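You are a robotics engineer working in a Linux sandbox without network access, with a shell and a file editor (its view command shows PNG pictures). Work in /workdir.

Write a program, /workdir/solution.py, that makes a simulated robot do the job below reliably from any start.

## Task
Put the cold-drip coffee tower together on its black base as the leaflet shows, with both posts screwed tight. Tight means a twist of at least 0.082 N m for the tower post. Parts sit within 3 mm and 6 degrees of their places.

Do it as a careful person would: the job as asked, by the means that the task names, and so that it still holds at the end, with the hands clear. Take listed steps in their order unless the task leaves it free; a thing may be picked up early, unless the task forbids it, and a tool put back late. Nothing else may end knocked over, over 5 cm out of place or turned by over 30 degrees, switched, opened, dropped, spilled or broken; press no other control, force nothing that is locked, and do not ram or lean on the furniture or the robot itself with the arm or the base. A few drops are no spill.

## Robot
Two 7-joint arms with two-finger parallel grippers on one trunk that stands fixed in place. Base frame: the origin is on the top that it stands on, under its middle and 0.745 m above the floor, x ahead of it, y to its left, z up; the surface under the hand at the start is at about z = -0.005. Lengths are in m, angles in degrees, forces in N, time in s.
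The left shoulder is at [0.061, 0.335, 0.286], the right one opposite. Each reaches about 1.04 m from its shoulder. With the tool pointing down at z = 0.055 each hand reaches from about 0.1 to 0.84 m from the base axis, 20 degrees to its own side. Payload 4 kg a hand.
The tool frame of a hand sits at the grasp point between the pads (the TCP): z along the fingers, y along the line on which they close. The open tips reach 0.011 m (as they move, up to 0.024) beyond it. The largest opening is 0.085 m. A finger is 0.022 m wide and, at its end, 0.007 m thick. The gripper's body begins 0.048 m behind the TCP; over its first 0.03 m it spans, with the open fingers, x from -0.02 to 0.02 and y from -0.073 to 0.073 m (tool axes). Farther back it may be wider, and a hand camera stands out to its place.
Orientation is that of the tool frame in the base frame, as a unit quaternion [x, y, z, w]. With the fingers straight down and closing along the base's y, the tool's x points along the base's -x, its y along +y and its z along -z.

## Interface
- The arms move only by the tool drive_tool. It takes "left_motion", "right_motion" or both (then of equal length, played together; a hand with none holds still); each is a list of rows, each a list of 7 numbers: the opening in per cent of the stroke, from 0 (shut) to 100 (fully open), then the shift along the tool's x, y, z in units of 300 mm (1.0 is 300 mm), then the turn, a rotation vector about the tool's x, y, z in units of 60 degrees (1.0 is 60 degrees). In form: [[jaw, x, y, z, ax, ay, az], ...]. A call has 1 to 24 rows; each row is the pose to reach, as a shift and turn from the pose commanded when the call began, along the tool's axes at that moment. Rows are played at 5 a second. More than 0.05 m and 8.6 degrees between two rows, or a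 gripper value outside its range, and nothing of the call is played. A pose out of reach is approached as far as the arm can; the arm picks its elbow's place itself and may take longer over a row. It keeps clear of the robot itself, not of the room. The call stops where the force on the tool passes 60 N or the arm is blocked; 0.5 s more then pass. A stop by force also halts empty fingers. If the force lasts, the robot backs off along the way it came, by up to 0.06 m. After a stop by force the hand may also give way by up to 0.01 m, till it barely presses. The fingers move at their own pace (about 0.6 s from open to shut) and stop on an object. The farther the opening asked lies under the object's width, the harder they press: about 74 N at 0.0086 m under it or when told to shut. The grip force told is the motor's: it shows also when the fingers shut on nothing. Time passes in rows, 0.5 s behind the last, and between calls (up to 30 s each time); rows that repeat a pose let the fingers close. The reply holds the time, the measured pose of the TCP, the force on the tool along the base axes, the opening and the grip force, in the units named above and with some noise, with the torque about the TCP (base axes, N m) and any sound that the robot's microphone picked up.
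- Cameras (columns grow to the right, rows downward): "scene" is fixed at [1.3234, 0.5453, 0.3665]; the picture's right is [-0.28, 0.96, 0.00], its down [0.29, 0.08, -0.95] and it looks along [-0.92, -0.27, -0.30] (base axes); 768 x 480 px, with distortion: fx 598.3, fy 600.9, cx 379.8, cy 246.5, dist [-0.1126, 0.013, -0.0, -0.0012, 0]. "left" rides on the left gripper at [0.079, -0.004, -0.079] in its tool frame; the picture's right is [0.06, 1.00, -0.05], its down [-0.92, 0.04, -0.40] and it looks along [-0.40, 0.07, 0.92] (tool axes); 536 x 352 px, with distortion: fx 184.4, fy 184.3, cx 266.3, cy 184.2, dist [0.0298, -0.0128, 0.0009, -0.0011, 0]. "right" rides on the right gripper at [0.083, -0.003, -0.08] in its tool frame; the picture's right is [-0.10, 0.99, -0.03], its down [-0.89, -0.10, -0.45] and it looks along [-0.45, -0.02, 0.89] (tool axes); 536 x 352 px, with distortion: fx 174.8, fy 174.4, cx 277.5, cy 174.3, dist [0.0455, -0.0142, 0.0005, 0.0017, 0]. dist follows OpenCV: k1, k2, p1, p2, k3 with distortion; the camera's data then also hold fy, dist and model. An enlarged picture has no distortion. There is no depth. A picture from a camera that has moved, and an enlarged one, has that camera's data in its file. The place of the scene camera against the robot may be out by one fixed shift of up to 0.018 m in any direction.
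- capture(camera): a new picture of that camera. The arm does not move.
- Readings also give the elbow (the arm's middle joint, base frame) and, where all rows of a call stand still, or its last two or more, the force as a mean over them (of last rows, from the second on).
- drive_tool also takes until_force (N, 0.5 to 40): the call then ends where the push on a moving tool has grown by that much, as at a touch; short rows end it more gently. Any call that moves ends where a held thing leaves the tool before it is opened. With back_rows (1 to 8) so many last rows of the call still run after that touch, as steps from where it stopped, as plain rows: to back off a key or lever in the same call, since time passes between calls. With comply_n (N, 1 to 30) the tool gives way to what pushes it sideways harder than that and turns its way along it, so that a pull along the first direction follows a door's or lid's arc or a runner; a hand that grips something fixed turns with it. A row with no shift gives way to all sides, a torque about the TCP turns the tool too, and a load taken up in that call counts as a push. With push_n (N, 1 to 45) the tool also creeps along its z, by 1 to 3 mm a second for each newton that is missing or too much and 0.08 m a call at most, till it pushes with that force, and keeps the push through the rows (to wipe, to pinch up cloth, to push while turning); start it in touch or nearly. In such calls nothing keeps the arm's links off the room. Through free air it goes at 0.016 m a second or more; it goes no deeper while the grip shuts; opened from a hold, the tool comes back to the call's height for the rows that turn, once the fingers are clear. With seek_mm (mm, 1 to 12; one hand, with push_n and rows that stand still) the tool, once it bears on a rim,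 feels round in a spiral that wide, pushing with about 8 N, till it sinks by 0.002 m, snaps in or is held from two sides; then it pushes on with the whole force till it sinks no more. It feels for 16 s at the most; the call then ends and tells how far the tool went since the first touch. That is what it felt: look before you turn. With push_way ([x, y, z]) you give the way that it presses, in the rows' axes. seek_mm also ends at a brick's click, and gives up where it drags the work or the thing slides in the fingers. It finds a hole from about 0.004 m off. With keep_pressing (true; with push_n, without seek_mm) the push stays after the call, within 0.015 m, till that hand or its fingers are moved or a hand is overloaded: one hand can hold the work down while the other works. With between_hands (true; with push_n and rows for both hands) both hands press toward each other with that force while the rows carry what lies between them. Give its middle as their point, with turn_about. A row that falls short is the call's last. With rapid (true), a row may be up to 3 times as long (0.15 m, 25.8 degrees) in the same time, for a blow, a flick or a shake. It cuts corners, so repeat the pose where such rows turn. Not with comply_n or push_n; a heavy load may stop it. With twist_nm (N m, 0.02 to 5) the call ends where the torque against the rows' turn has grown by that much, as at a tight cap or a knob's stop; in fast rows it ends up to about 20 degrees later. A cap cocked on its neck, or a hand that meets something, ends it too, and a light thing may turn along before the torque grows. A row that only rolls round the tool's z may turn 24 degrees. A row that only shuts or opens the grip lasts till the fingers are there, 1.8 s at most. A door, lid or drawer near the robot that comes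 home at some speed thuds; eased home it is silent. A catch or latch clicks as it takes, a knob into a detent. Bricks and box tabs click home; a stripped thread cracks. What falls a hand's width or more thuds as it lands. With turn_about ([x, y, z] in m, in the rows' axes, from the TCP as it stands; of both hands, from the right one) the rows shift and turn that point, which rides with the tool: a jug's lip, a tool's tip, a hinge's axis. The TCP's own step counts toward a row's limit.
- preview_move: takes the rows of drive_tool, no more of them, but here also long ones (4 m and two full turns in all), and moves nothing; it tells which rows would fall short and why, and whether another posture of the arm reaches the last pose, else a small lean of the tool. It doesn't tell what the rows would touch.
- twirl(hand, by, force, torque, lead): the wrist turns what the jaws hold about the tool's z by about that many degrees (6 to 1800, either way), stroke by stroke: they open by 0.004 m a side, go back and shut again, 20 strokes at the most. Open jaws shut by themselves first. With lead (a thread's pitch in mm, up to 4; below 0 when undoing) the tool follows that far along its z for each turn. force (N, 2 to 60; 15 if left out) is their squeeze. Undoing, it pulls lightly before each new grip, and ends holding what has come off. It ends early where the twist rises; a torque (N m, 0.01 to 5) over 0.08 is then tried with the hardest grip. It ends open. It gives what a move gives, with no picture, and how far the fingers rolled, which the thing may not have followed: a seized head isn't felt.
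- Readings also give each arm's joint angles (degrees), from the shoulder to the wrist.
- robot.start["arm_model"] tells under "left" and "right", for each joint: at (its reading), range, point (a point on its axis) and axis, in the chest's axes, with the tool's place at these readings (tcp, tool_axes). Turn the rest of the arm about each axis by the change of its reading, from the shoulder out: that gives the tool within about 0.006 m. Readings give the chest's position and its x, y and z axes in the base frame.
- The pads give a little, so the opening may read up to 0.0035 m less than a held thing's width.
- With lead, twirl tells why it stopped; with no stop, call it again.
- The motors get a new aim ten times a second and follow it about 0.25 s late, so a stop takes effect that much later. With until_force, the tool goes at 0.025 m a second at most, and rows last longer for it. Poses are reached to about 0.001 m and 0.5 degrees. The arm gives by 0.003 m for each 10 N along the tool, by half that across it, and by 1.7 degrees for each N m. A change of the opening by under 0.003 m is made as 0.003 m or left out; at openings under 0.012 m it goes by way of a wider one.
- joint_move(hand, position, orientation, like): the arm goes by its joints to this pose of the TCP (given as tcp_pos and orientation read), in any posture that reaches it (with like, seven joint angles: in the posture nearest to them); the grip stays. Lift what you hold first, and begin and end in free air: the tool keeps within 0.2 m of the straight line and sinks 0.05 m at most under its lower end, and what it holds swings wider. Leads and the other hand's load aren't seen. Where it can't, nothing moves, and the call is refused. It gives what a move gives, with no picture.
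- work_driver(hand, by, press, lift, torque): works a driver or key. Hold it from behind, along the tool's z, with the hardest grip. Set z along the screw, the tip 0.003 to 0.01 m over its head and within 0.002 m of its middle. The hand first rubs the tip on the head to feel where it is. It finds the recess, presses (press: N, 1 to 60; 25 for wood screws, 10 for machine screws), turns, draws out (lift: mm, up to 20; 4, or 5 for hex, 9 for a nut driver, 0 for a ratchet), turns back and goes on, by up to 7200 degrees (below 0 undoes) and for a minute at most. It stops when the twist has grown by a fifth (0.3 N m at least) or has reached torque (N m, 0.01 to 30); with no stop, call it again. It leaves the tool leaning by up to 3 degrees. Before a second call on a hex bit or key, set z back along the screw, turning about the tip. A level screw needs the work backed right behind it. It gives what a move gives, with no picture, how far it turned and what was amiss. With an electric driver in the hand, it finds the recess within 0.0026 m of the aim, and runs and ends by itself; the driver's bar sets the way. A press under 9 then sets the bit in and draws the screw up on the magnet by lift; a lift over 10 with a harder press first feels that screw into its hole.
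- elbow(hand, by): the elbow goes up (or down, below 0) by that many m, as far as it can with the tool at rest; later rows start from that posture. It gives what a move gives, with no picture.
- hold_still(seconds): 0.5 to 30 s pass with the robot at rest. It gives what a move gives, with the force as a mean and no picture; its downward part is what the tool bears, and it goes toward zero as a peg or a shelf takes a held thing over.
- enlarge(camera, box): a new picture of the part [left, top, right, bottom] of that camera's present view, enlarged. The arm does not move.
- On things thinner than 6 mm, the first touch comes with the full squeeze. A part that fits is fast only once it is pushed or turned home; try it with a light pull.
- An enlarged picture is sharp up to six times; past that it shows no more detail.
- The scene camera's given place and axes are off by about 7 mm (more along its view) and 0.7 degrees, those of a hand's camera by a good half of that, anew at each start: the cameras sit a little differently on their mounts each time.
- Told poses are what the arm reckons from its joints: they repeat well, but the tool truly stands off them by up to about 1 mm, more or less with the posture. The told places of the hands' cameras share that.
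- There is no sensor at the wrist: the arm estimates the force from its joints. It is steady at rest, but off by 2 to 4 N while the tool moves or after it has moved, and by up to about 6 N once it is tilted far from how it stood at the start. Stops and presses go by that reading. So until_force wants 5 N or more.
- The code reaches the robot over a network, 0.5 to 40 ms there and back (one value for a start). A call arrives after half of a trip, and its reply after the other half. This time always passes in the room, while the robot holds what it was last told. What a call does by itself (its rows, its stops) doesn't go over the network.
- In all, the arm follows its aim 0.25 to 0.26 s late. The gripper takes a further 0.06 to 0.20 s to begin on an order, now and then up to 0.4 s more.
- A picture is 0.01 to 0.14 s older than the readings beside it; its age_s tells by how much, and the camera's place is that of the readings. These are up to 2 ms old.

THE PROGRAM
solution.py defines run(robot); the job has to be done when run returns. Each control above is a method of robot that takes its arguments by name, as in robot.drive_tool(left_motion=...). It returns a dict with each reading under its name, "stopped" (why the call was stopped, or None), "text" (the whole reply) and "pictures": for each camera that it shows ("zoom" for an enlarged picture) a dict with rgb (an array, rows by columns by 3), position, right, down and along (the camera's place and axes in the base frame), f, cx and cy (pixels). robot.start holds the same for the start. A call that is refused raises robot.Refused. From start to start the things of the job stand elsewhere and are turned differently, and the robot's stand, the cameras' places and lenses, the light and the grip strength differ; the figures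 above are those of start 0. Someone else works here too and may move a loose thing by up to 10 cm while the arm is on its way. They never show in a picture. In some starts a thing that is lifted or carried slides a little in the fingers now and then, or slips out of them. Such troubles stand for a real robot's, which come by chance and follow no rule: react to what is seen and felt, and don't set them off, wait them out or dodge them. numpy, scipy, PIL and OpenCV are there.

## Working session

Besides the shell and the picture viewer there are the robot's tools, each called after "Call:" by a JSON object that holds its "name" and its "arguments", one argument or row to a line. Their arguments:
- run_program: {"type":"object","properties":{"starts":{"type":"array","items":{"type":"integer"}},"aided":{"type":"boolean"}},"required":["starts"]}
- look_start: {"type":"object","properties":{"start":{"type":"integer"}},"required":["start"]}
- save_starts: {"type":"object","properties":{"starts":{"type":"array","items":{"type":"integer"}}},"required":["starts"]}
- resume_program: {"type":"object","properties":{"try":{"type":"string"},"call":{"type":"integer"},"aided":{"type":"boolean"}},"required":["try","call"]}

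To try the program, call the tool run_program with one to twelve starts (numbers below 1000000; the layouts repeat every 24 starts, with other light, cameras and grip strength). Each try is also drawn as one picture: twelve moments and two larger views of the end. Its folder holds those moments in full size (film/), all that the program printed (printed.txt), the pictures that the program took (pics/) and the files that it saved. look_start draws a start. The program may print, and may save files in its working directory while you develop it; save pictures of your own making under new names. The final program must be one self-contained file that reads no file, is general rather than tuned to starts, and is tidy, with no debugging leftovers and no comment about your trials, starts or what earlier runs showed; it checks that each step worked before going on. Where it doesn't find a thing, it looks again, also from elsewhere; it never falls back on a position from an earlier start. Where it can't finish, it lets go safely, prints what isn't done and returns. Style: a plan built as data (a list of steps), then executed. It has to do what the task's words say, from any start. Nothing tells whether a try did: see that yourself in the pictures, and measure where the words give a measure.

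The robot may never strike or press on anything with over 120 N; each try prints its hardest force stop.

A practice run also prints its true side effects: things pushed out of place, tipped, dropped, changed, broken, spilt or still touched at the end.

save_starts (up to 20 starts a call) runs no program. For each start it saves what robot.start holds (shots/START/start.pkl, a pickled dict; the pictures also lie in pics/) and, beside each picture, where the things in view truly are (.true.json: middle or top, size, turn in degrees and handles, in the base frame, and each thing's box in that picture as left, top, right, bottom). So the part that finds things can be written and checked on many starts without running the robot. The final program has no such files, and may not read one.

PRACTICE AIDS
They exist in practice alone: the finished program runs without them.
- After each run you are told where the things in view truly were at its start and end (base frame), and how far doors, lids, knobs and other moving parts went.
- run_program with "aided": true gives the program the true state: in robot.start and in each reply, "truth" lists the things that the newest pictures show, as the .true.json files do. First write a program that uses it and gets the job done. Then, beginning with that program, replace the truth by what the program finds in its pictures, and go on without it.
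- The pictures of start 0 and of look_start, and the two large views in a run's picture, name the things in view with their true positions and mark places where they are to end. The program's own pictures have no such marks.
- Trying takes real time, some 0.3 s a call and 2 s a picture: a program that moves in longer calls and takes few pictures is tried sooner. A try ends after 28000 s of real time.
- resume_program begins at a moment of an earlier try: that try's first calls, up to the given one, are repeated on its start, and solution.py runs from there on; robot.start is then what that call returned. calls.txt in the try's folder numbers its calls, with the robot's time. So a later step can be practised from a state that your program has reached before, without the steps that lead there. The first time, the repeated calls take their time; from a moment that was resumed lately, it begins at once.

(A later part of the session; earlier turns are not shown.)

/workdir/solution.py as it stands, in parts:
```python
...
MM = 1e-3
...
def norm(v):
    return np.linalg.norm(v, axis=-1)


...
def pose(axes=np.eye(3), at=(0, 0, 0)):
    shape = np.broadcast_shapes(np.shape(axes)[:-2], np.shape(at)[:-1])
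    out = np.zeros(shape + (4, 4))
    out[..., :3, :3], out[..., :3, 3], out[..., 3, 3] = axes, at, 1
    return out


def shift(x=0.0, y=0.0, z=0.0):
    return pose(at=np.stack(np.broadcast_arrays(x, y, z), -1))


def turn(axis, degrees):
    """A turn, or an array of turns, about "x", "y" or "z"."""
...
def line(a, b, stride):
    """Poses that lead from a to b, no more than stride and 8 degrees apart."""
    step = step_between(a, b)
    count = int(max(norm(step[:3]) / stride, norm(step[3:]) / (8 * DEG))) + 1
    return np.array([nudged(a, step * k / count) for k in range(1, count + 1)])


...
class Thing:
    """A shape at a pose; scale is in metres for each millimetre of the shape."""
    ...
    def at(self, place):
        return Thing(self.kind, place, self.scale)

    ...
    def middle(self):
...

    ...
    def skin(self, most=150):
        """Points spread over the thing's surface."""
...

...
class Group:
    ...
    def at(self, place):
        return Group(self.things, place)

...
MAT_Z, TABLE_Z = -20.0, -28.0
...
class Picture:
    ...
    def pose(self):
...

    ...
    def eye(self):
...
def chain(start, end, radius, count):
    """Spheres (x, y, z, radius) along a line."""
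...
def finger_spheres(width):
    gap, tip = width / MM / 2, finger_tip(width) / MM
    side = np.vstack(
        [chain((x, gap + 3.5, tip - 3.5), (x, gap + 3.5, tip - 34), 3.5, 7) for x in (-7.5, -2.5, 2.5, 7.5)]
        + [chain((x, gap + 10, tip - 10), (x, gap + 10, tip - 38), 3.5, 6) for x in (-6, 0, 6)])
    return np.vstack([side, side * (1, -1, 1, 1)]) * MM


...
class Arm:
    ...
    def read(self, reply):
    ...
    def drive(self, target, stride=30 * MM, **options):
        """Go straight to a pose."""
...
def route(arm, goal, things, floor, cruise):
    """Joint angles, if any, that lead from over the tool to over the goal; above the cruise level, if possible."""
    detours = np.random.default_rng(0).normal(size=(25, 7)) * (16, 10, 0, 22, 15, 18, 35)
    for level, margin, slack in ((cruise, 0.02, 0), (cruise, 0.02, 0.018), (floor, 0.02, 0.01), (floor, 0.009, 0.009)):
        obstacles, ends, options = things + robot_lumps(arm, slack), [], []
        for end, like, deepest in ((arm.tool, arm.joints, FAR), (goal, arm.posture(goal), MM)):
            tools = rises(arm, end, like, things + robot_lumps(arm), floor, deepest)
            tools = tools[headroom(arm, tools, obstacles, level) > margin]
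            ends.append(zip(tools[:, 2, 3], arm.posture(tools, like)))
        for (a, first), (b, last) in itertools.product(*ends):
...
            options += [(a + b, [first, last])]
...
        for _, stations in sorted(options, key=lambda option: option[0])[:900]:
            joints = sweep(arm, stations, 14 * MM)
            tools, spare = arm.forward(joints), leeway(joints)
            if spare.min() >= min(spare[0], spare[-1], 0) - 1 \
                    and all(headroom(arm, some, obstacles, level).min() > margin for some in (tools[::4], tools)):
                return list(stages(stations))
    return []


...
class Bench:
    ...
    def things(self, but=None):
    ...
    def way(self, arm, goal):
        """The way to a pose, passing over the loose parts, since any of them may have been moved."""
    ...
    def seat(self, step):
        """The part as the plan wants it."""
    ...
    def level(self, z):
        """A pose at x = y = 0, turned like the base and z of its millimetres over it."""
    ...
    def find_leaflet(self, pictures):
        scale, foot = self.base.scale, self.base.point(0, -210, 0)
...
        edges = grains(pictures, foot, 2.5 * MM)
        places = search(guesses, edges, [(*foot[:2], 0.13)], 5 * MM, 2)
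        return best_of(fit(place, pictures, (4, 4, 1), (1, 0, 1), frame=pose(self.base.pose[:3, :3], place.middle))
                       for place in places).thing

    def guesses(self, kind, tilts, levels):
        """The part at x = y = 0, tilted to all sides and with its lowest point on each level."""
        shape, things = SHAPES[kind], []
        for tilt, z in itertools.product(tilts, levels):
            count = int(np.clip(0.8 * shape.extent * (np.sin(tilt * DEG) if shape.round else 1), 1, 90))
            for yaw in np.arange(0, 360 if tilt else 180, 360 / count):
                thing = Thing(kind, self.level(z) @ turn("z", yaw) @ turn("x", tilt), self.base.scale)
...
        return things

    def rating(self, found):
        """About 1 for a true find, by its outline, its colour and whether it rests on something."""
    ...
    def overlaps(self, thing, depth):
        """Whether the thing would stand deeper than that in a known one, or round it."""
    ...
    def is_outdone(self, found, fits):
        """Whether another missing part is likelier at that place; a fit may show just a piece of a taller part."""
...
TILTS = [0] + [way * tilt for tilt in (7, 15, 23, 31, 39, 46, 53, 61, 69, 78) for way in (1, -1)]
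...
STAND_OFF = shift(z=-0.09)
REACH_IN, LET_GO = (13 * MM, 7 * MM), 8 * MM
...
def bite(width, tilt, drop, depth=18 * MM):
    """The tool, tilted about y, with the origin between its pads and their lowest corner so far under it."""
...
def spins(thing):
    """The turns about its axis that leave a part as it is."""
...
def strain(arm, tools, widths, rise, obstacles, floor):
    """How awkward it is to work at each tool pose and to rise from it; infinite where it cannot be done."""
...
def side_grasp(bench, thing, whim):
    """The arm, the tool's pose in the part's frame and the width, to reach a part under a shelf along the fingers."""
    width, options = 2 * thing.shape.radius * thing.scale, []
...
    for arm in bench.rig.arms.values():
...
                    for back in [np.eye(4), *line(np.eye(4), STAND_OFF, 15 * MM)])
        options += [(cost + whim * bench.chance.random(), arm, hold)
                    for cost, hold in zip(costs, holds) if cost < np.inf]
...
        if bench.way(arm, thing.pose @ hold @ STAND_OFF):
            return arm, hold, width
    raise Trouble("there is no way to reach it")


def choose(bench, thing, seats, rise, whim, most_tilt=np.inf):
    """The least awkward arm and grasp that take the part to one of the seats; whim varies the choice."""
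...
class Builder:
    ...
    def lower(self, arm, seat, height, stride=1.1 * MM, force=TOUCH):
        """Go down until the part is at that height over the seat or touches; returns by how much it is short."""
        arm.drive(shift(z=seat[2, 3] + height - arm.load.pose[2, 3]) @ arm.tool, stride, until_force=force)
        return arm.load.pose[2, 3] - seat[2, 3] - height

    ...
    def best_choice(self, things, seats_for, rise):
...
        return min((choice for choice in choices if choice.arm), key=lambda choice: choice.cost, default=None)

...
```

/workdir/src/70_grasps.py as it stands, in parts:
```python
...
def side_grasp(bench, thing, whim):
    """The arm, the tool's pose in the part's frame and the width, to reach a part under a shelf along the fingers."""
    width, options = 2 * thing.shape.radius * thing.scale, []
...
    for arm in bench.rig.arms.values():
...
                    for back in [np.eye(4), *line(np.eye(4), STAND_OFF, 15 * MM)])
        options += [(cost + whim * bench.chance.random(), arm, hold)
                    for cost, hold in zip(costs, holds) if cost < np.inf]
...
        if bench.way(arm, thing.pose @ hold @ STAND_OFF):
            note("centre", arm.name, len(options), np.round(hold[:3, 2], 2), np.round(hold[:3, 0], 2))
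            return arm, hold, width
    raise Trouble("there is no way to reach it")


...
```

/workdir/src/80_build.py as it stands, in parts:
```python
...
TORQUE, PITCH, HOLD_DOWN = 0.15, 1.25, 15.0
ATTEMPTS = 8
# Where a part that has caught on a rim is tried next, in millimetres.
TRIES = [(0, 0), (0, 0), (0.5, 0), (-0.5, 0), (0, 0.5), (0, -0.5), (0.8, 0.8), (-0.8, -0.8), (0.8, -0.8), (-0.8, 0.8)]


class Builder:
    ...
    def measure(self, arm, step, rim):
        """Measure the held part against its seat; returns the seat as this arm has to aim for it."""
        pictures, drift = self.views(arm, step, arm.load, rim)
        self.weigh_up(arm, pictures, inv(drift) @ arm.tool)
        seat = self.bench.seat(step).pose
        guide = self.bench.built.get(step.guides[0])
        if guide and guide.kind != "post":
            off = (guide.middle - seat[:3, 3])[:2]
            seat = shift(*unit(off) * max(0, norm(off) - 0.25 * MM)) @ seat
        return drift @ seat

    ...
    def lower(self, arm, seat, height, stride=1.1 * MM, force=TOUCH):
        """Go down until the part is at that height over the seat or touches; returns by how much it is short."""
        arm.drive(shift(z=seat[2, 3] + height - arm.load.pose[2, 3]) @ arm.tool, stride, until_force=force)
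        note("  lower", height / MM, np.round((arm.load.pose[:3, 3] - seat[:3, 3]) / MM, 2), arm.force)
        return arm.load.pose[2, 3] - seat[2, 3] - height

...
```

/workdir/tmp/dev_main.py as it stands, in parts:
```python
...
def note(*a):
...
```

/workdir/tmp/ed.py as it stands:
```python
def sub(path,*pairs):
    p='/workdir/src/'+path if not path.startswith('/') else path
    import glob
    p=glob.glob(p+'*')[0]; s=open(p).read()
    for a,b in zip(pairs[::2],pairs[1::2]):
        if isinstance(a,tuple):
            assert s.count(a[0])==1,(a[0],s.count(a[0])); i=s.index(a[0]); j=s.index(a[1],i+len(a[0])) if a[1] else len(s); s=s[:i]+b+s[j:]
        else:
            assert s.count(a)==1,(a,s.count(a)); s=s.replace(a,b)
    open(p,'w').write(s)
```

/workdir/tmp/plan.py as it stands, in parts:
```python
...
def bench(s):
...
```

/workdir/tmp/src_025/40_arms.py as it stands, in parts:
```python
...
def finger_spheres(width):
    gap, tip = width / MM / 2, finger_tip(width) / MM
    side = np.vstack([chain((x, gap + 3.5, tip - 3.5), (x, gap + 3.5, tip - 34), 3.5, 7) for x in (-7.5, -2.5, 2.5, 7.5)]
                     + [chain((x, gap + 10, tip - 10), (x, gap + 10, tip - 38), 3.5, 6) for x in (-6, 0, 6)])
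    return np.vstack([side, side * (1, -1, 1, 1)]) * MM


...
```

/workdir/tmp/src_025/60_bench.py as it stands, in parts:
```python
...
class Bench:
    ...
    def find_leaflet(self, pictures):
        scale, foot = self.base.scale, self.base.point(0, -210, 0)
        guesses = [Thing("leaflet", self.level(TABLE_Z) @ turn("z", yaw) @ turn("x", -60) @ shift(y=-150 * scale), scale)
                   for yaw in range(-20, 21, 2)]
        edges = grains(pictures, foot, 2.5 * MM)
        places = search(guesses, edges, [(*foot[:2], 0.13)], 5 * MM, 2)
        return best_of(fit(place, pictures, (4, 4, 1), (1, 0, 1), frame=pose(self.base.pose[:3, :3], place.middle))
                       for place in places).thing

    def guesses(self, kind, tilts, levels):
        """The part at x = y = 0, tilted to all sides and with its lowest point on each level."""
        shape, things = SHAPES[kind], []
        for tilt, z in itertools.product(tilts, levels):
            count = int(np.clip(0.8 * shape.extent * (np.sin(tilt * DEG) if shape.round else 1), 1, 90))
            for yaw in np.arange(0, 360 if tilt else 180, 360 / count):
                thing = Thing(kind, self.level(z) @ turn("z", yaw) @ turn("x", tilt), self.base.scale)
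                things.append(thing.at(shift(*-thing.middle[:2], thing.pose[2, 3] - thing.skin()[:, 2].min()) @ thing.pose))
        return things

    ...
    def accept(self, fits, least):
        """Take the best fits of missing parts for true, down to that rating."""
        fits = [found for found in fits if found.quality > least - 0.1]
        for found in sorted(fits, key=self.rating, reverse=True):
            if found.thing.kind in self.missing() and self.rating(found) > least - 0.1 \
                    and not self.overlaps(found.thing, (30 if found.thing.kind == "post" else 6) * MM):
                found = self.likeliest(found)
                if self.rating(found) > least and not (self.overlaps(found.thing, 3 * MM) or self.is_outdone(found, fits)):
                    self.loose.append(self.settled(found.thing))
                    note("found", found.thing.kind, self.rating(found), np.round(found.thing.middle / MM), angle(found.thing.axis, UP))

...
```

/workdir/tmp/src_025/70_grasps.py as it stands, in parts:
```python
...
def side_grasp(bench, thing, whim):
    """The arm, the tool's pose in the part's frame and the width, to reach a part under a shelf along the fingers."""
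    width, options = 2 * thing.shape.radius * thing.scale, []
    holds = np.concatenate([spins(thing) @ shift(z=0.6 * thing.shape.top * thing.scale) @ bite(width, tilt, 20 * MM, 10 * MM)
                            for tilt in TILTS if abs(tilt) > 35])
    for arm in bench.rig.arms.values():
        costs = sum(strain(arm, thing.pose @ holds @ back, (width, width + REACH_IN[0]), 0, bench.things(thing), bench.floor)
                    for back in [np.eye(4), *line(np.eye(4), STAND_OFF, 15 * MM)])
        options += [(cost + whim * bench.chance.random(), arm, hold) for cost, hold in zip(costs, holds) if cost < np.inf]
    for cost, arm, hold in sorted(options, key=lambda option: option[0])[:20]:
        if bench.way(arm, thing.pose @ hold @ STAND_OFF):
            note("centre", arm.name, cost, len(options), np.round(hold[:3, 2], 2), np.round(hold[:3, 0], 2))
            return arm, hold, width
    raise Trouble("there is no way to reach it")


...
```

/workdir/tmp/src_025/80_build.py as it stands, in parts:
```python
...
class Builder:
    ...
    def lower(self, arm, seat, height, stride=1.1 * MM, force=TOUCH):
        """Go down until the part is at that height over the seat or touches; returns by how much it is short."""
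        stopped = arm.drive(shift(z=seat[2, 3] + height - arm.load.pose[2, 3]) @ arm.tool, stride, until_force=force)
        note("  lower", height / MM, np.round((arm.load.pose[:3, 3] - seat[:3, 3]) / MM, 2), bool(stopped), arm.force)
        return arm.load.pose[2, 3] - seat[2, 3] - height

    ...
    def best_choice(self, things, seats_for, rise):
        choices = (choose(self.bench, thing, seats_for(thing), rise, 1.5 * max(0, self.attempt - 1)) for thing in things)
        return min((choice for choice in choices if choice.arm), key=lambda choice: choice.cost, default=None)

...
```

```bash
cd /workdir && python - <<'E'
import sys; sys.path.insert(0,'tmp')
from ed import sub
sub('40','''    side = np.vstack([chain((x, gap + 3.5, tip - 3.5), (x, gap + 3.5, tip - 34), 3.5, 7) for x in (-7.5, -2.5, 2.5, 7.5)]
                     + [chain((x, gap + 10, tip - 10), (x, gap + 10, tip - 38), 3.5, 6) for x in (-6, 0, 6)])
''','''    side = np.vstack(
        [chain((x, gap + 3.5, tip - 3.5), (x, gap + 3.5, tip - 34), 3.5, 7) for x in (-7.5, -2.5, 2.5, 7.5)]
        + [chain((x, gap + 10, tip - 10), (x, gap + 10, tip - 38), 3.5, 6) for x in (-6, 0, 6)])
''')
sub('50','''            options += [(a + b, [first, last])]
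            options += [(a + b + 0.004 * norm(detour), [first, (first + last) / 2 + detour, last]) for detour in detours]
''','''            halfway = (first + last) / 2
            options += [(a + b, [first, last])]
            options += [(a + b + 0.004 * norm(detour), [first, halfway + detour, last]) for detour in detours]
''')
sub('60','''        guesses = [Thing("leaflet", self.level(TABLE_Z) @ turn("z", yaw) @ turn("x", -60) @ shift(y=-150 * scale), scale)
                   for yaw in range(-20, 21, 2)]
''','''        leaning = turn("x", -60) @ shift(y=-150 * scale)
        guesses = [Thing("leaflet", self.level(TABLE_Z) @ turn("z", yaw) @ leaning, scale) for yaw in range(-20, 21, 2)]
''','''                things.append(thing.at(shift(*-thing.middle[:2], thing.pose[2, 3] - thing.skin()[:, 2].min()) @ thing.pose))
''','''                depth = thing.pose[2, 3] - thing.skin()[:, 2].min()
                things.append(thing.at(shift(*-thing.middle[:2], depth) @ thing.pose))
''','''                if self.rating(found) > least and not (self.overlaps(found.thing, 3 * MM) or self.is_outdone(found, fits)):
''','''                if self.rating(found) > least and not self.overlaps(found.thing, 3 * MM) \\
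                        and not self.is_outdone(found, fits):
''')
sub('70',('''    holds = np.concatenate([spins(thing) @ shift(z=0.6''','''        if bench.way(arm, thing.pose @ hold @ STAND_OFF):'''),
'''    waist = spins(thing) @ shift(z=0.6 * thing.shape.top * thing.scale)
    holds = np.concatenate([waist @ bite(width, tilt, 20 * MM, 10 * MM) for tilt in TILTS if abs(tilt) > 35])
    widths = (width, width + REACH_IN[0])
    for arm in bench.rig.arms.values():
        costs = sum(strain(arm, thing.pose @ holds @ back, widths, 0, bench.things(thing), bench.floor)
                    for back in [np.eye(4), *line(np.eye(4), STAND_OFF, 15 * MM)])
        options += [(cost + whim * bench.chance.random(), arm, hold)
                    for cost, hold in zip(costs, holds) if cost < np.inf]
    for _, arm, hold in sorted(options, key=lambda option: option[0])[:20]:
''','note("centre", arm.name, cost, ','note("centre", arm.name, ')
sub('80','''        choices = (choose(self.bench, thing, seats_for(thing), rise, 1.5 * max(0, self.attempt - 1)) for thing in things)
''','''        whim = 1.5 * max(0, self.attempt - 1)
        choices = (choose(self.bench, thing, seats_for(thing), rise, whim) for thing in things)
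''','        stopped = arm.drive(shift(z=seat[2, 3] + height','        arm.drive(shift(z=seat[2, 3] + height',', bool(stopped), arm.force)',', arm.force)')
E
python tmp/mk.py final && python tmp/lint.py && cp -r src tmp/src_028 && cp solution.py tmp/final_028.py && sed -n 335,345p solution.py && tail -22 solution.py && python -c "import solution; print(len(solution.PLAN))"; rm -rf __pycache__
```

```text
unused in outline {'eye', 'most'}
never used put
never used tighten
2166 lines
STUD = Shape([(0, 0), (2.95, 0), (2.95, 12.9), (2, 13.9), (0, 13.9)])
SHAPES = {
    "base": Shape([(0, MAT_Z), (3, MAT_Z), (3, -2.2), (0.8, 0), (0, 0)], stretch=(91.8, 66.8),
                  extras=[(ring(30, 32.85, 3.9, 0.9), 0, POST_Y), (ring(20.95, 23.85, 5.9, 0.9), TAMPER_X, TAMPER_Y),
                          (STUD, -POST_X, POST_Y), (STUD, POST_X, POST_Y)]),
    "post": Shape([(0, 16), (3.2, 16), (3.2, 0), (9.6, 0), (9.6, 115), (6.65, 115), (6.65, 230), (3.9, 230),
                   (3.9, 254.4), (2.6, 256), (0, 256)], marks=[(9.7, 13)]),
    "cork pad": Shape([(0, 0), (27.9, 0), (28.9, 1), (28.9, 13), (27.9, 14), (0, 14)]),
    "tamper": Shape([(0, 0), (19, 0), (20, 1), (20, 8), (7.9, 8), (7.9, 30), (13.9, 36), (13.9, 50), (9, 56),
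                     (0, 56)]),
    "carafe": Shape([(0, 0), (26, 0), (26.9, 1.2), (26.9, 68), (24.4, 68), (24.4, 4), (0, 4)], clear=True),
                if troubles[task] == ATTEMPTS:
                    raise

    def carry_out(self, step):
        getattr(self, step.action)(step)
        self.done.append(step)


def run(robot):
    bench = Bench(Rig(robot))
    builder = Builder(bench)
    try:
        bench.survey()
        builder.build()
        print("The tower is built.")
    except Trouble as trouble:
        undone = [f"{step.action} the {step.name}" for step in builder.undone()] or ["the last check"]
        print(f"Stopped, as {trouble}. Not done: {', '.join(undone)}.")
    try:
        builder.stand_back()
    except Trouble as trouble:
        print(f"The hands are not clear: {trouble}.")
19
```

```bash
cd /workdir && python - <<'E'
import sys; sys.path.insert(0,'tmp')
from ed import sub
sub('25','POST_X, POST_Y = 66.0, -25.0\n','''# --------------------------------------------------------------------- kit

# The kit's proportions; its true size is measured on the bench.
POST_X, POST_Y = 66.0, -25.0
''','HOLDERS = [("mat"','# The mat and the holders fixed on it, as (kind, x, y, z) from the base.\nHOLDERS = [("mat"')
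E
python tmp/mk.py final && python tmp/lint.py && rm -rf tmp/src_028 && cp -r src tmp/src_028 && cp solution.py tmp/final_028.py && md5sum solution.py
```

```text
unused in outline {'eye', 'most'}
never used put
never used tighten
2170 lines
c8b5d0c64325b636e0e245252f59c142  solution.py
```

Call:
{"name": "run_program", "arguments": {
  "starts": [37,38,39,40,41,42]
}}

```text
start 37: the program ran to its end; ended at 1458 s after 1122 calls; force stops 0; side effects: none; picture: runs/028_start37/film.png
truly, at the start (base frame, m): cork pad middle [0.267, 0.247, 0.014], turned -44.0 degrees; coffee tamper middle [0.507, -0.14, 0.033], turned 177.0 degrees; small carafe middle [0.119, 0.255, 0.039], turned 153.0 degrees; funnel top middle [0.353, 0.175, 0.016], turned 158.0 degrees; dark tower shelf middle [0.598, -0.168, 0.022], turned 102.0 degrees; pale tower shelf middle [0.653, -0.097, 0.022], turned -70.0 degrees; brewing cup middle [0.286, 0.417, 0.029], turned 121.0 degrees; filter basket middle [0.376, 0.324, 0.023], turned 134.0 degrees; water spreader middle [0.218, 0.346, 0.015], turned -164.0 degrees; post knob middle [0.557, 0.133, 0.011], turned -76.0 degrees; post knob middle [0.524, -0.054, 0.02], turned -107.0 degrees; drip valve middle [0.105, 0.106, 0.022], turned -16.0 degrees; water flask middle [0.231, 0.091, 0.047], turned 46.0 degrees; flask lid middle [0.476, 0.127, 0.021], turned -138.0 degrees; tower post middle [0.456, -0.187, 0.126], turned -126.0 degrees; tower post middle [0.514, -0.249, 0.126], turned -146.0 degrees
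truly, at the end (base frame, m): cork pad middle [0.371, -0.015, 0.032], turned -95.0 degrees; coffee tamper middle [0.377, 0.068, 0.052], turned -162.0 degrees; small carafe middle [0.371, -0.014, 0.07], turned -147.0 degrees; funnel top middle [0.371, -0.014, 0.104], turned 113.0 degrees; dark tower shelf middle [0.37, -0.014, 0.137], turned 133.0 degrees; pale tower shelf middle [0.371, -0.014, 0.244], turned -47.0 degrees; brewing cup middle [0.37, -0.013, 0.156], turned 51.0 degrees; filter basket middle [0.37, -0.014, 0.174], turned 85.0 degrees; water spreader middle [0.371, -0.014, 0.199], turned -155.0 degrees; post knob middle [0.413, -0.059, 0.261], turned -76.0 degrees; post knob middle [0.329, 0.031, 0.261], turned -87.0 degrees; drip valve middle [0.371, -0.015, 0.243], turned -61.0 degrees; water flask middle [0.371, -0.015, 0.29], turned 7.0 degrees; flask lid middle [0.371, -0.016, 0.337], turned -131.0 degrees; tower post middle [0.329, 0.031, 0.145], turned 82.0 degrees; tower post middle [0.413, -0.059, 0.145], turned 52.0 degrees
Could not put the cork pad: it has slipped out of the fingers.
Could not put the lid: it has slipped out of the fingers.
The tower is built.

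start 38: the program ran to its end; ended at 1193 s after 846 calls; force stops 0; side effects: none; picture: runs/028_start38/film.png
truly, at the start (base frame, m): cork pad middle [0.657, 0.038, 0.007], turned -42.0 degrees; coffee tamper middle [0.591, 0.03, 0.027], turned 94.0 degrees; small carafe middle [0.18, 0.145, 0.032], turned -152.0 degrees; funnel top middle [0.311, 0.18, 0.01], turned 142.0 degrees; dark tower shelf middle [0.721, -0.116, 0.015], turned -61.0 degrees; pale tower shelf middle [0.634, -0.158, 0.015], turned 106.0 degrees; brewing cup middle [0.414, 0.247, 0.031], turned 145.0 degrees; filter basket middle [0.181, 0.225, 0.025], turned 119.0 degrees; water spreader middle [0.364, 0.144, 0.009], turned 180.0 degrees; post knob middle [0.392, -0.127, 0.013], turned -118.0 degrees; post knob middle [0.534, -0.147, 0.013], turned -17.0 degrees; drip valve middle [0.217, 0.329, 0.024], turned -9.0 degrees; water flask middle [0.273, 0.088, 0.04], turned -15.0 degrees; flask lid middle [0.538, 0.124, 0.015], turned -90.0 degrees; tower post middle [0.516, -0.201, 0.121], turned 161.0 degrees; tower post middle [0.574, -0.264, 0.121], turned 41.0 degrees
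truly, at the end (base frame, m): cork pad middle [0.43, -0.024, 0.026], turned -11.0 degrees; coffee tamper middle [0.438, 0.06, 0.046], turned 112.0 degrees; small carafe middle [0.429, -0.024, 0.064], turned 122.0 degrees; funnel top middle [0.43, -0.024, 0.099], turned 50.0 degrees; dark tower shelf middle [0.429, -0.024, 0.132], turned 131.0 degrees; pale tower shelf middle [0.429, -0.024, 0.241], turned 131.0 degrees; brewing cup middle [0.428, -0.024, 0.152], turned 74.0 degrees; filter basket middle [0.428, -0.024, 0.17], turned 53.0 degrees; water spreader middle [0.429, -0.024, 0.196], turned 101.0 degrees; post knob middle [0.47, -0.071, 0.258], turned 9.0 degrees; post knob middle [0.388, 0.023, 0.258], turned 121.0 degrees; drip valve middle [0.43, -0.024, 0.24], turned -66.0 degrees; water flask middle [0.43, -0.024, 0.288], turned 24.0 degrees; flask lid middle [0.43, -0.024, 0.336], turned -92.0 degrees; tower post middle [0.388, 0.023, 0.141], turned 43.0 degrees; tower post middle [0.471, -0.071, 0.141], turned -75.0 degrees
The tower is built.

start 39: the program ran to its end; ended at 1384 s after 958 calls; force stops 0; side effects: none; picture: runs/028_start39/film.png
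truly, at the start (base frame, m): cork pad middle [0.653, 0.063, 0.009], turned 155.0 degrees; coffee tamper middle [0.647, 0.176, 0.009], turned 114.0 degrees; small carafe middle [0.208, 0.295, 0.036], turned -120.0 degrees; funnel top middle [0.369, 0.178, 0.012], turned 87.0 degrees; dark tower shelf middle [0.675, -0.169, 0.018], turned 126.0 degrees; pale tower shelf middle [0.758, -0.119, 0.018], turned 123.0 degrees; brewing cup middle [0.223, 0.111, 0.036], turned 68.0 degrees; filter basket middle [0.314, -0.009, 0.028], turned -59.0 degrees; water spreader middle [0.328, 0.402, 0.011], turned -65.0 degrees; post knob middle [0.329, 0.068, 0.015], turned -82.0 degrees; post knob middle [0.664, -0.304, 0.015], turned -21.0 degrees; drip valve middle [0.184, 0.193, 0.027], turned 138.0 degrees; water flask middle [0.405, 0.327, 0.044], turned -144.0 degrees; flask lid middle [0.462, 0.156, 0.017], turned -98.0 degrees; tower post middle [0.523, -0.217, 0.13], turned -117.0 degrees; tower post middle [0.572, -0.259, 0.13], turned 93.0 degrees
truly, at the end (base frame, m): cork pad middle [0.441, -0.027, 0.029], turned -167.0 degrees; coffee tamper middle [0.452, 0.06, 0.05], turned 25.0 degrees; small carafe middle [0.442, -0.027, 0.07], turned -109.0 degrees; funnel top middle [0.443, -0.027, 0.105], turned 37.0 degrees; dark tower shelf middle [0.441, -0.028, 0.141], turned 130.0 degrees; pale tower shelf middle [0.441, -0.027, 0.256], turned 130.0 degrees; brewing cup middle [0.442, -0.027, 0.162], turned 7.0 degrees; filter basket middle [0.441, -0.027, 0.181], turned 132.0 degrees; water spreader middle [0.442, -0.028, 0.208], turned -85.0 degrees; post knob middle [0.483, -0.078, 0.273], turned 109.0 degrees; post knob middle [0.399, 0.023, 0.273], turned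 29.0 degrees; drip valve middle [0.442, -0.028, 0.255], turned 108.0 degrees; water flask middle [0.442, -0.028, 0.305], turned -164.0 degrees; flask lid middle [0.443, -0.027, 0.355], turned -110.0 degrees; tower post middle [0.398, 0.023, 0.15], turned 81.0 degrees; tower post middle [0.483, -0.078, 0.15], turned -97.0 degrees
The tower is built.

start 40: the program ran to its end; ended at 1205 s after 843 calls; force stops 0; side effects: none; picture: runs/028_start40/film.png
truly, at the start (base frame, m): cork pad middle [0.54, 0.145, 0.015], turned 170.0 degrees; coffee tamper middle [0.494, -0.201, 0.036], turned -15.0 degrees; small carafe middle [0.301, 0.058, 0.042], turned 67.0 degrees; funnel top middle [0.611, -0.044, 0.018], turned -112.0 degrees; dark tower shelf middle [0.751, -0.159, 0.024], turned 171.0 degrees; pale tower shelf middle [0.646, -0.23, 0.024], turned 140.0 degrees; brewing cup middle [0.287, 0.143, 0.041], turned -119.0 degrees; filter basket middle [0.406, 0.309, 0.034], turned 179.0 degrees; water spreader middle [0.319, 0.265, 0.017], turned 78.0 degrees; post knob middle [0.357, -0.09, 0.021], turned -37.0 degrees; post knob middle [0.277, -0.018, 0.021], turned 32.0 degrees; drip valve middle [0.162, 0.132, 0.033], turned 126.0 degrees; water flask middle [0.19, 0.249, 0.05], turned 151.0 degrees; flask lid middle [0.404, 0.137, 0.023], turned -93.0 degrees; tower post middle [0.518, -0.271, 0.135], turned 50.0 degrees; tower post middle [0.599, -0.33, 0.135], turned 54.0 degrees
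truly, at the end (base frame, m): cork pad middle [0.439, -0.081, 0.035], turned 131.0 degrees; coffee tamper middle [0.452, 0.007, 0.056], turned 98.0 degrees; small carafe middle [0.439, -0.08, 0.075], turned 18.0 degrees; funnel top middle [0.439, -0.08, 0.111], turned -141.0 degrees; dark tower shelf middle [0.44, -0.081, 0.147], turned 129.0 degrees; pale tower shelf middle [0.439, -0.081, 0.261], turned 129.0 degrees; brewing cup middle [0.44, -0.081, 0.167], turned 171.0 degrees; filter basket middle [0.441, -0.082, 0.186], turned 130.0 degrees; water spreader middle [0.441, -0.082, 0.213], turned -6.0 degrees; post knob middle [0.481, -0.131, 0.278], turned -166.0 degrees; post knob middle [0.398, -0.03, 0.278], turned 14.0 degrees; drip valve middle [0.439, -0.08, 0.26], turned 77.0 degrees; water flask middle [0.439, -0.08, 0.31], turned -59.0 degrees; flask lid middle [0.438, -0.081, 0.36], turned -113.0 degrees; tower post middle [0.398, -0.03, 0.155], turned -69.0 degrees; tower post middle [0.481, -0.131, 0.155], turned -63.0 degrees
The tower is built.

start 41: the program ran to its end; ended at 1302 s after 900 calls; force stops 0; side effects: none; picture: runs/028_start41/film.png
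truly, at the start (base frame, m): cork pad middle [0.533, 0.2, 0.009], turned 107.0 degrees; coffee tamper middle [0.369, 0.242, 0.031], turned -120.0 degrees; small carafe middle [0.303, -0.026, 0.037], turned -19.0 degrees; funnel top middle [0.184, 0.309, 0.012], turned 43.0 degrees; dark tower shelf middle [0.692, -0.173, 0.02], turned -35.0 degrees; pale tower shelf middle [0.746, -0.103, 0.02], turned -32.0 degrees; brewing cup middle [0.412, 0.16, 0.036], turned -143.0 degrees; filter basket middle [0.603, 0.155, 0.025], turned 44.0 degrees; water spreader middle [0.206, 0.17, 0.013], turned 58.0 degrees; post knob middle [0.365, -0.057, 0.017], turned 172.0 degrees; post knob middle [0.545, -0.306, 0.009], turned 157.0 degrees; drip valve middle [0.428, 0.282, 0.029], turned 74.0 degrees; water flask middle [0.246, 0.108, 0.049], turned -13.0 degrees; flask lid middle [0.295, 0.373, 0.019], turned -87.0 degrees; tower post middle [0.549, -0.21, 0.129], turned -144.0 degrees; tower post middle [0.613, -0.27, 0.129], turned 143.0 degrees
truly, at the end (base frame, m): cork pad middle [0.448, -0.037, 0.03], turned -3.0 degrees; coffee tamper middle [0.448, 0.05, 0.051], turned -100.0 degrees; small carafe middle [0.448, -0.036, 0.07], turned -68.0 degrees; funnel top middle [0.447, -0.036, 0.105], turned 105.0 degrees; dark tower shelf middle [0.448, -0.036, 0.14], turned 137.0 degrees; pale tower shelf middle [0.448, -0.036, 0.252], turned -43.0 degrees; brewing cup middle [0.447, -0.036, 0.16], turned 158.0 degrees; filter basket middle [0.448, -0.036, 0.179], turned -44.0 degrees; water spreader middle [0.448, -0.036, 0.205], turned -91.0 degrees; post knob middle [0.495, -0.08, 0.269], turned 122.0 degrees; post knob middle [0.4, 0.007, 0.269], turned 164.0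 degrees; drip valve middle [0.447, -0.036, 0.251], turned 55.0 degrees; water flask middle [0.447, -0.036, 0.3], turned -43.0 degrees; flask lid middle [0.446, -0.035, 0.349], turned -121.0 degrees; tower post middle [0.401, 0.007, 0.149], turned -118.0 degrees; tower post middle [0.495, -0.08, 0.149], turned 158.0 degrees
The tower is built.

start 42: the program ran to its end; ended at 1246 s after 956 calls; force stops 0; side effects: none; picture: runs/028_start42/film.png
truly, at the start (base frame, m): cork pad middle [0.576, 0.019, 0.007], turned 39.0 degrees; coffee tamper middle [0.352, -0.088, 0.026], turned -68.0 degrees; small carafe middle [0.156, 0.181, 0.032], turned -85.0 degrees; funnel top middle [0.465, 0.151, 0.01], turned 141.0 degrees; dark tower shelf middle [0.677, -0.167, 0.015], turned 130.0 degrees; pale tower shelf middle [0.768, -0.094, 0.015], turned -27.0 degrees; brewing cup middle [0.314, 0.149, 0.031], turned -3.0 degrees; filter basket middle [0.384, 0.211, 0.025], turned 43.0 degrees; water spreader middle [0.247, 0.322, 0.006], turned -64.0 degrees; post knob middle [0.513, 0.182, 0.005], turned 173.0 degrees; post knob middle [0.589, -0.252, 0.013], turned 121.0 degrees; drip valve middle [0.263, 0.179, 0.027], turned -109.0 degrees; water flask middle [0.237, 0.121, 0.04], turned -162.0 degrees; flask lid middle [0.368, 0.074, 0.015], turned -1.0 degrees; tower post middle [0.575, -0.219, 0.119], turned -65.0 degrees; tower post middle [0.64, -0.27, 0.119], turned 33.0 degrees
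truly, at the end (base frame, m): cork pad middle [0.465, -0.062, 0.025], turned 29.0 degrees; coffee tamper middle [0.459, 0.019, 0.045], turned -9.0 degrees; small carafe middle [0.465, -0.063, 0.063], turned -75.0 degrees; funnel top middle [0.465, -0.063, 0.097], turned 151.0 degrees; dark tower shelf middle [0.464, -0.063, 0.129], turned 142.0 degrees; pale tower shelf middle [0.465, -0.063, 0.236], turned -38.0 degrees; brewing cup middle [0.465, -0.063, 0.149], turned -13.0 degrees; filter basket middle [0.465, -0.063, 0.166], turned -20.0 degrees; water spreader middle [0.465, -0.063, 0.191], turned -63.0 degrees; post knob middle [0.513, -0.101, 0.252], turned 151.0 degrees; post knob middle [0.417, -0.025, 0.252], turned -138.0 degrees; drip valve middle [0.465, -0.063, 0.235], turned -140.0 degrees; water flask middle [0.465, -0.063, 0.282], turned 158.0 degrees; flask lid middle [0.466, -0.063, 0.328], turned -72.0 degrees; tower post middle [0.417, -0.025, 0.138], turned -180.0 degrees; tower post middle [0.513, -0.101, 0.138], turned -83.0 degrees
Could not put the lid: it is not where it was.
The tower is built.
```

```bash
cd /workdir && for r in 025_start30 026_start31 026_start34 026_start36; do echo == $r; grep -E "  sits|  lower" runs/$r/log.txt | awk '/lower/{l=$0} /sits/{ if(l!=""){sub(/.*lower [-0-9.]* /,"",l); sub(/\] .*/,"]",l); s=$0; sub(/.*sits /,"",s); print s "  aim" l; l=""} }' | grep -E "carafe|funnel|shelf|cup|basket|spreader|valve|flask|lid" | sed -E 's/ +/ /g; s/\] \[[^]]*\] aim/] aim/' | cut -c1-110; done
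```

```text
== 025_start30
carafe 0.61 0.61 2.00 [ 0. 0. 0.1 -0.1 0.2 0. ] aim[ 0.27 0.28 -0.26]
funnel 0.70 0.70 2.00 [-0.6 0.4 0.1 -0.1 0.1 0. ] aim[ 0.22 0.17 -0.61]
dark shelf 0.73 0.73 1.40 [-0.3 0.3 -0.4 -0. 0. 0.1] aim[-0.07 0.39 6.33]
cup 0.55 0.55 1.84 [ 0.3 0.4 -0.2 0. 0.3 -0. ] aim[ 0.63 0.35 -0.61]
basket 0.68 0.68 2.00 [ 0.4 0.5 -0.6 -0. -0.1 -0. ] aim[ 0.34 0.39 -0.6 ]
spreader 0.79 0.79 1.75 [ 0.6 0.6 -0.1 -0.1 -0.3 0. ] aim[ 0.31 0.07 -0.02]
pale shelf 0.76 0.76 1.86 [ 0.2 -0.3 0.1 -0. 0.1 0.2] aim[ 0.18 -0.04 0.06]
valve 0.63 0.63 1.71 [-0.2 0.3 -0.1 -0.1 0.3 -0. ] aim[ 0.2 0.33 -0.3 ]
flask 0.67 0.67 1.91 [-0.2 0.1 -0. -0. 0. 0. ] aim[ 0.59 -0.27 -0.06]
lid 0.71 0.71 1.90 [-0.2 0.2 0. 0. -0.1 -0. ] aim[ 0.06 0.39 -0.35]
== 026_start31
carafe 0.62 0.62 1.83 [ 0.8 -0.9 0.1 -0.1 0.1 0. ] aim[ 0.25 -0.56 -0.19]
funnel 0.71 0.71 1.90 [ 0.4 -1. 0.3 -0.2 0.5 -0. ] aim[ 0.21 -0.33 -0.07]
dark shelf 0.80 0.80 1.34 [-0. -0.5 -0.3 -0.1 -0. 0.1] aim[ 0.54 -0.3 30.25]
cup 0.55 0.56 1.80 [ 0.2 -0. -0.2 -0.2 0. -0. ] aim[ 0.41 0.07 -0.08]
basket 0.66 0.67 1.92 [ 0.8 -0.1 -0.7 -0. 0. 0. ] aim[ 1.41 -0.03 -0.12]
spreader 0.80 0.80 1.72 [ 0.1 0.4 -0.1 0.2 -0.1 -0. ] aim[0.18 0.39 0.1 ]
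pale shelf 0.84 0.84 1.87 [-0.2 -0.5 0.3 -0.1 0. 0. ] aim[0.08 0.15 0.57]
valve 0.71 0.71 1.70 [-0.2 -0.5 -0.3 -0.3 0. 0. ] aim[-0.03 0.04 0.13]
flask 0.66 0.66 1.91 [-0.1 -0.1 0. -0.2 0. 0. ] aim[0.32 0.15 0.29]
lid 0.72 0.72 1.87 [ 0.6 -0.9 0.2 -0.2 -0. 0. ] aim[-0.07 -0.37 0.45]
== 026_start34
carafe 0.62 0.61 2.00 [-0.3 -0.4 0.3 -0.1 0.2 -0. ] aim[0.21 0.2 0. ]
funnel 0.71 0.71 2.00 [-0. -0.2 0.1 -0. -0.1 -0. ] aim[ 0.47 0.41 -0.58]
dark shelf 0.77 0.77 1.44 [-0.3 -0.1 -0.1 -0. -0. -0. ] aim[-0. -0.18 -0.44]
cup 0.59 0.59 1.45 [-0.7 -0. -0.3 0.1 -0.3 -0. ] aim[-0.09 0.34 0.15]
basket 0.64 0.64 1.85 [-0.4 -0.7 -0.6 -0. -0. 0. ] aim[ 0.47 -0.2 -0.74]
spreader 0.77 0.77 1.72 [-1. -1. -0. 0.2 0.2 -0. ] aim[-0.01 -0.01 -0.48]
pale shelf 0.79 0.79 1.88 [-0. -0. 0. -0. 0.1 -0.1] aim[0.49 0.32 0.05]
valve 0.69 0.69 1.72 [ 0.6 -0.1 -0.1 -0.2 -0.1 -0. ] aim[ 0.33 0.01 -0.41]
flask 0.60 0.60 1.76 [ 0.3 -0.7 -0.2 -0.1 -0.2 0. ] aim[0.11 0.58 0.12]
lid 0.75 0.75 1.79 [ 0.1 -0.6 0.2 -0. 0. 0. ] aim[ 0.12 0.17 -0.03]
== 026_start36
carafe 0.57 0.57 1.71 [ 0.5 0.5 0.1 0.1 -0.1 -0. ] aim[ 0.14 -0.1 -0.38]
funnel 0.65 0.65 1.76 [-0.1 0.3 0.3 -0.3 0.3 0. ] aim[ 0.32 0.06 -0.63]
dark shelf 0.80 0.80 1.51 [-0.3 0.5 0.2 0.1 -0.1 0. ] aim[-0.04 0.11 0.12]
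cup 0.53 0.53 1.65 [ 0.1 0.6 -0.3 0.1 -0. 0. ] aim[ 0.29 0.05 -0.43]
basket 0.67 0.67 1.77 [-0.1 0.4 -0.8 -0. -0. 0. ] aim[ 0.05 0.02 -0.1 ]
spreader 0.79 0.79 1.55 [ 0.2 0.6 0. 0.1 -0. -0. ] aim[ 0.65 0.24 -0.2 ]
pale shelf 0.78 0.79 1.86 [ 0.4 0.3 0. 0. -0.1 0.1] aim[-0.36 0. -0.19]
valve 0.79 0.78 1.65 [ 0.5 0.3 -0.1 0.1 -0.2 0. ] aim[ 0.23 -0.2 -0.24]
flask 0.65 0.65 1.81 [ 0.1 0.6 -0.1 0. -0.1 -0. ] aim[ 0.49 0.34 -0.41]
lid 0.71 0.71 1.77 [ 0.4 0.6 0.2 0.1 -0. -0. ] aim[-0.03 -0.03 -0.17]
```

```bash
cd /workdir && python - <<'E'
import sys; sys.path.insert(0,'tmp')
from ed import sub
if 'PLAY' not in open('src/80_build.py').read():
    sub('80','ATTEMPTS = 8\n','''ATTEMPTS = 8
# How far a loose part may be aimed off the one that bears it, toward the tower's axis, in millimetres.
PLAY = {"carafe": 1.0, "funnel": 0.8, "basket": 0.7, "spreader": 1.2, "lid": 0.9}
''','max(0, norm(off) - 0.25 * MM)','max(0, norm(off) - PLAY.get(step.kind, 0.25) * MM)')
E
python tmp/mk.py final && python tmp/lint.py && rm -rf tmp/src_029 && cp -r src tmp/src_029 && cp solution.py tmp/final_029.py && diff tmp/final_028.py solution.py; md5sum solution.py
```

```text
unused in outline {'eye', 'most'}
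never used put
never used tighten
2172 lines
1772a1773,1774
> # How far a loose part may be aimed off the one that bears it, toward the tower's axis, in millimetres.
> PLAY = {"carafe": 1.0, "funnel": 0.8, "basket": 0.7, "spreader": 1.2, "lid": 0.9}
1875c1877
<             seat = shift(*unit(off) * max(0, norm(off) - 0.25 * MM)) @ seat
---
>             seat = shift(*unit(off) * max(0, norm(off) - PLAY.get(step.kind, 0.25) * MM)) @ seat
cedda973f7582fd1a216a474ef82f104  solution.py
```

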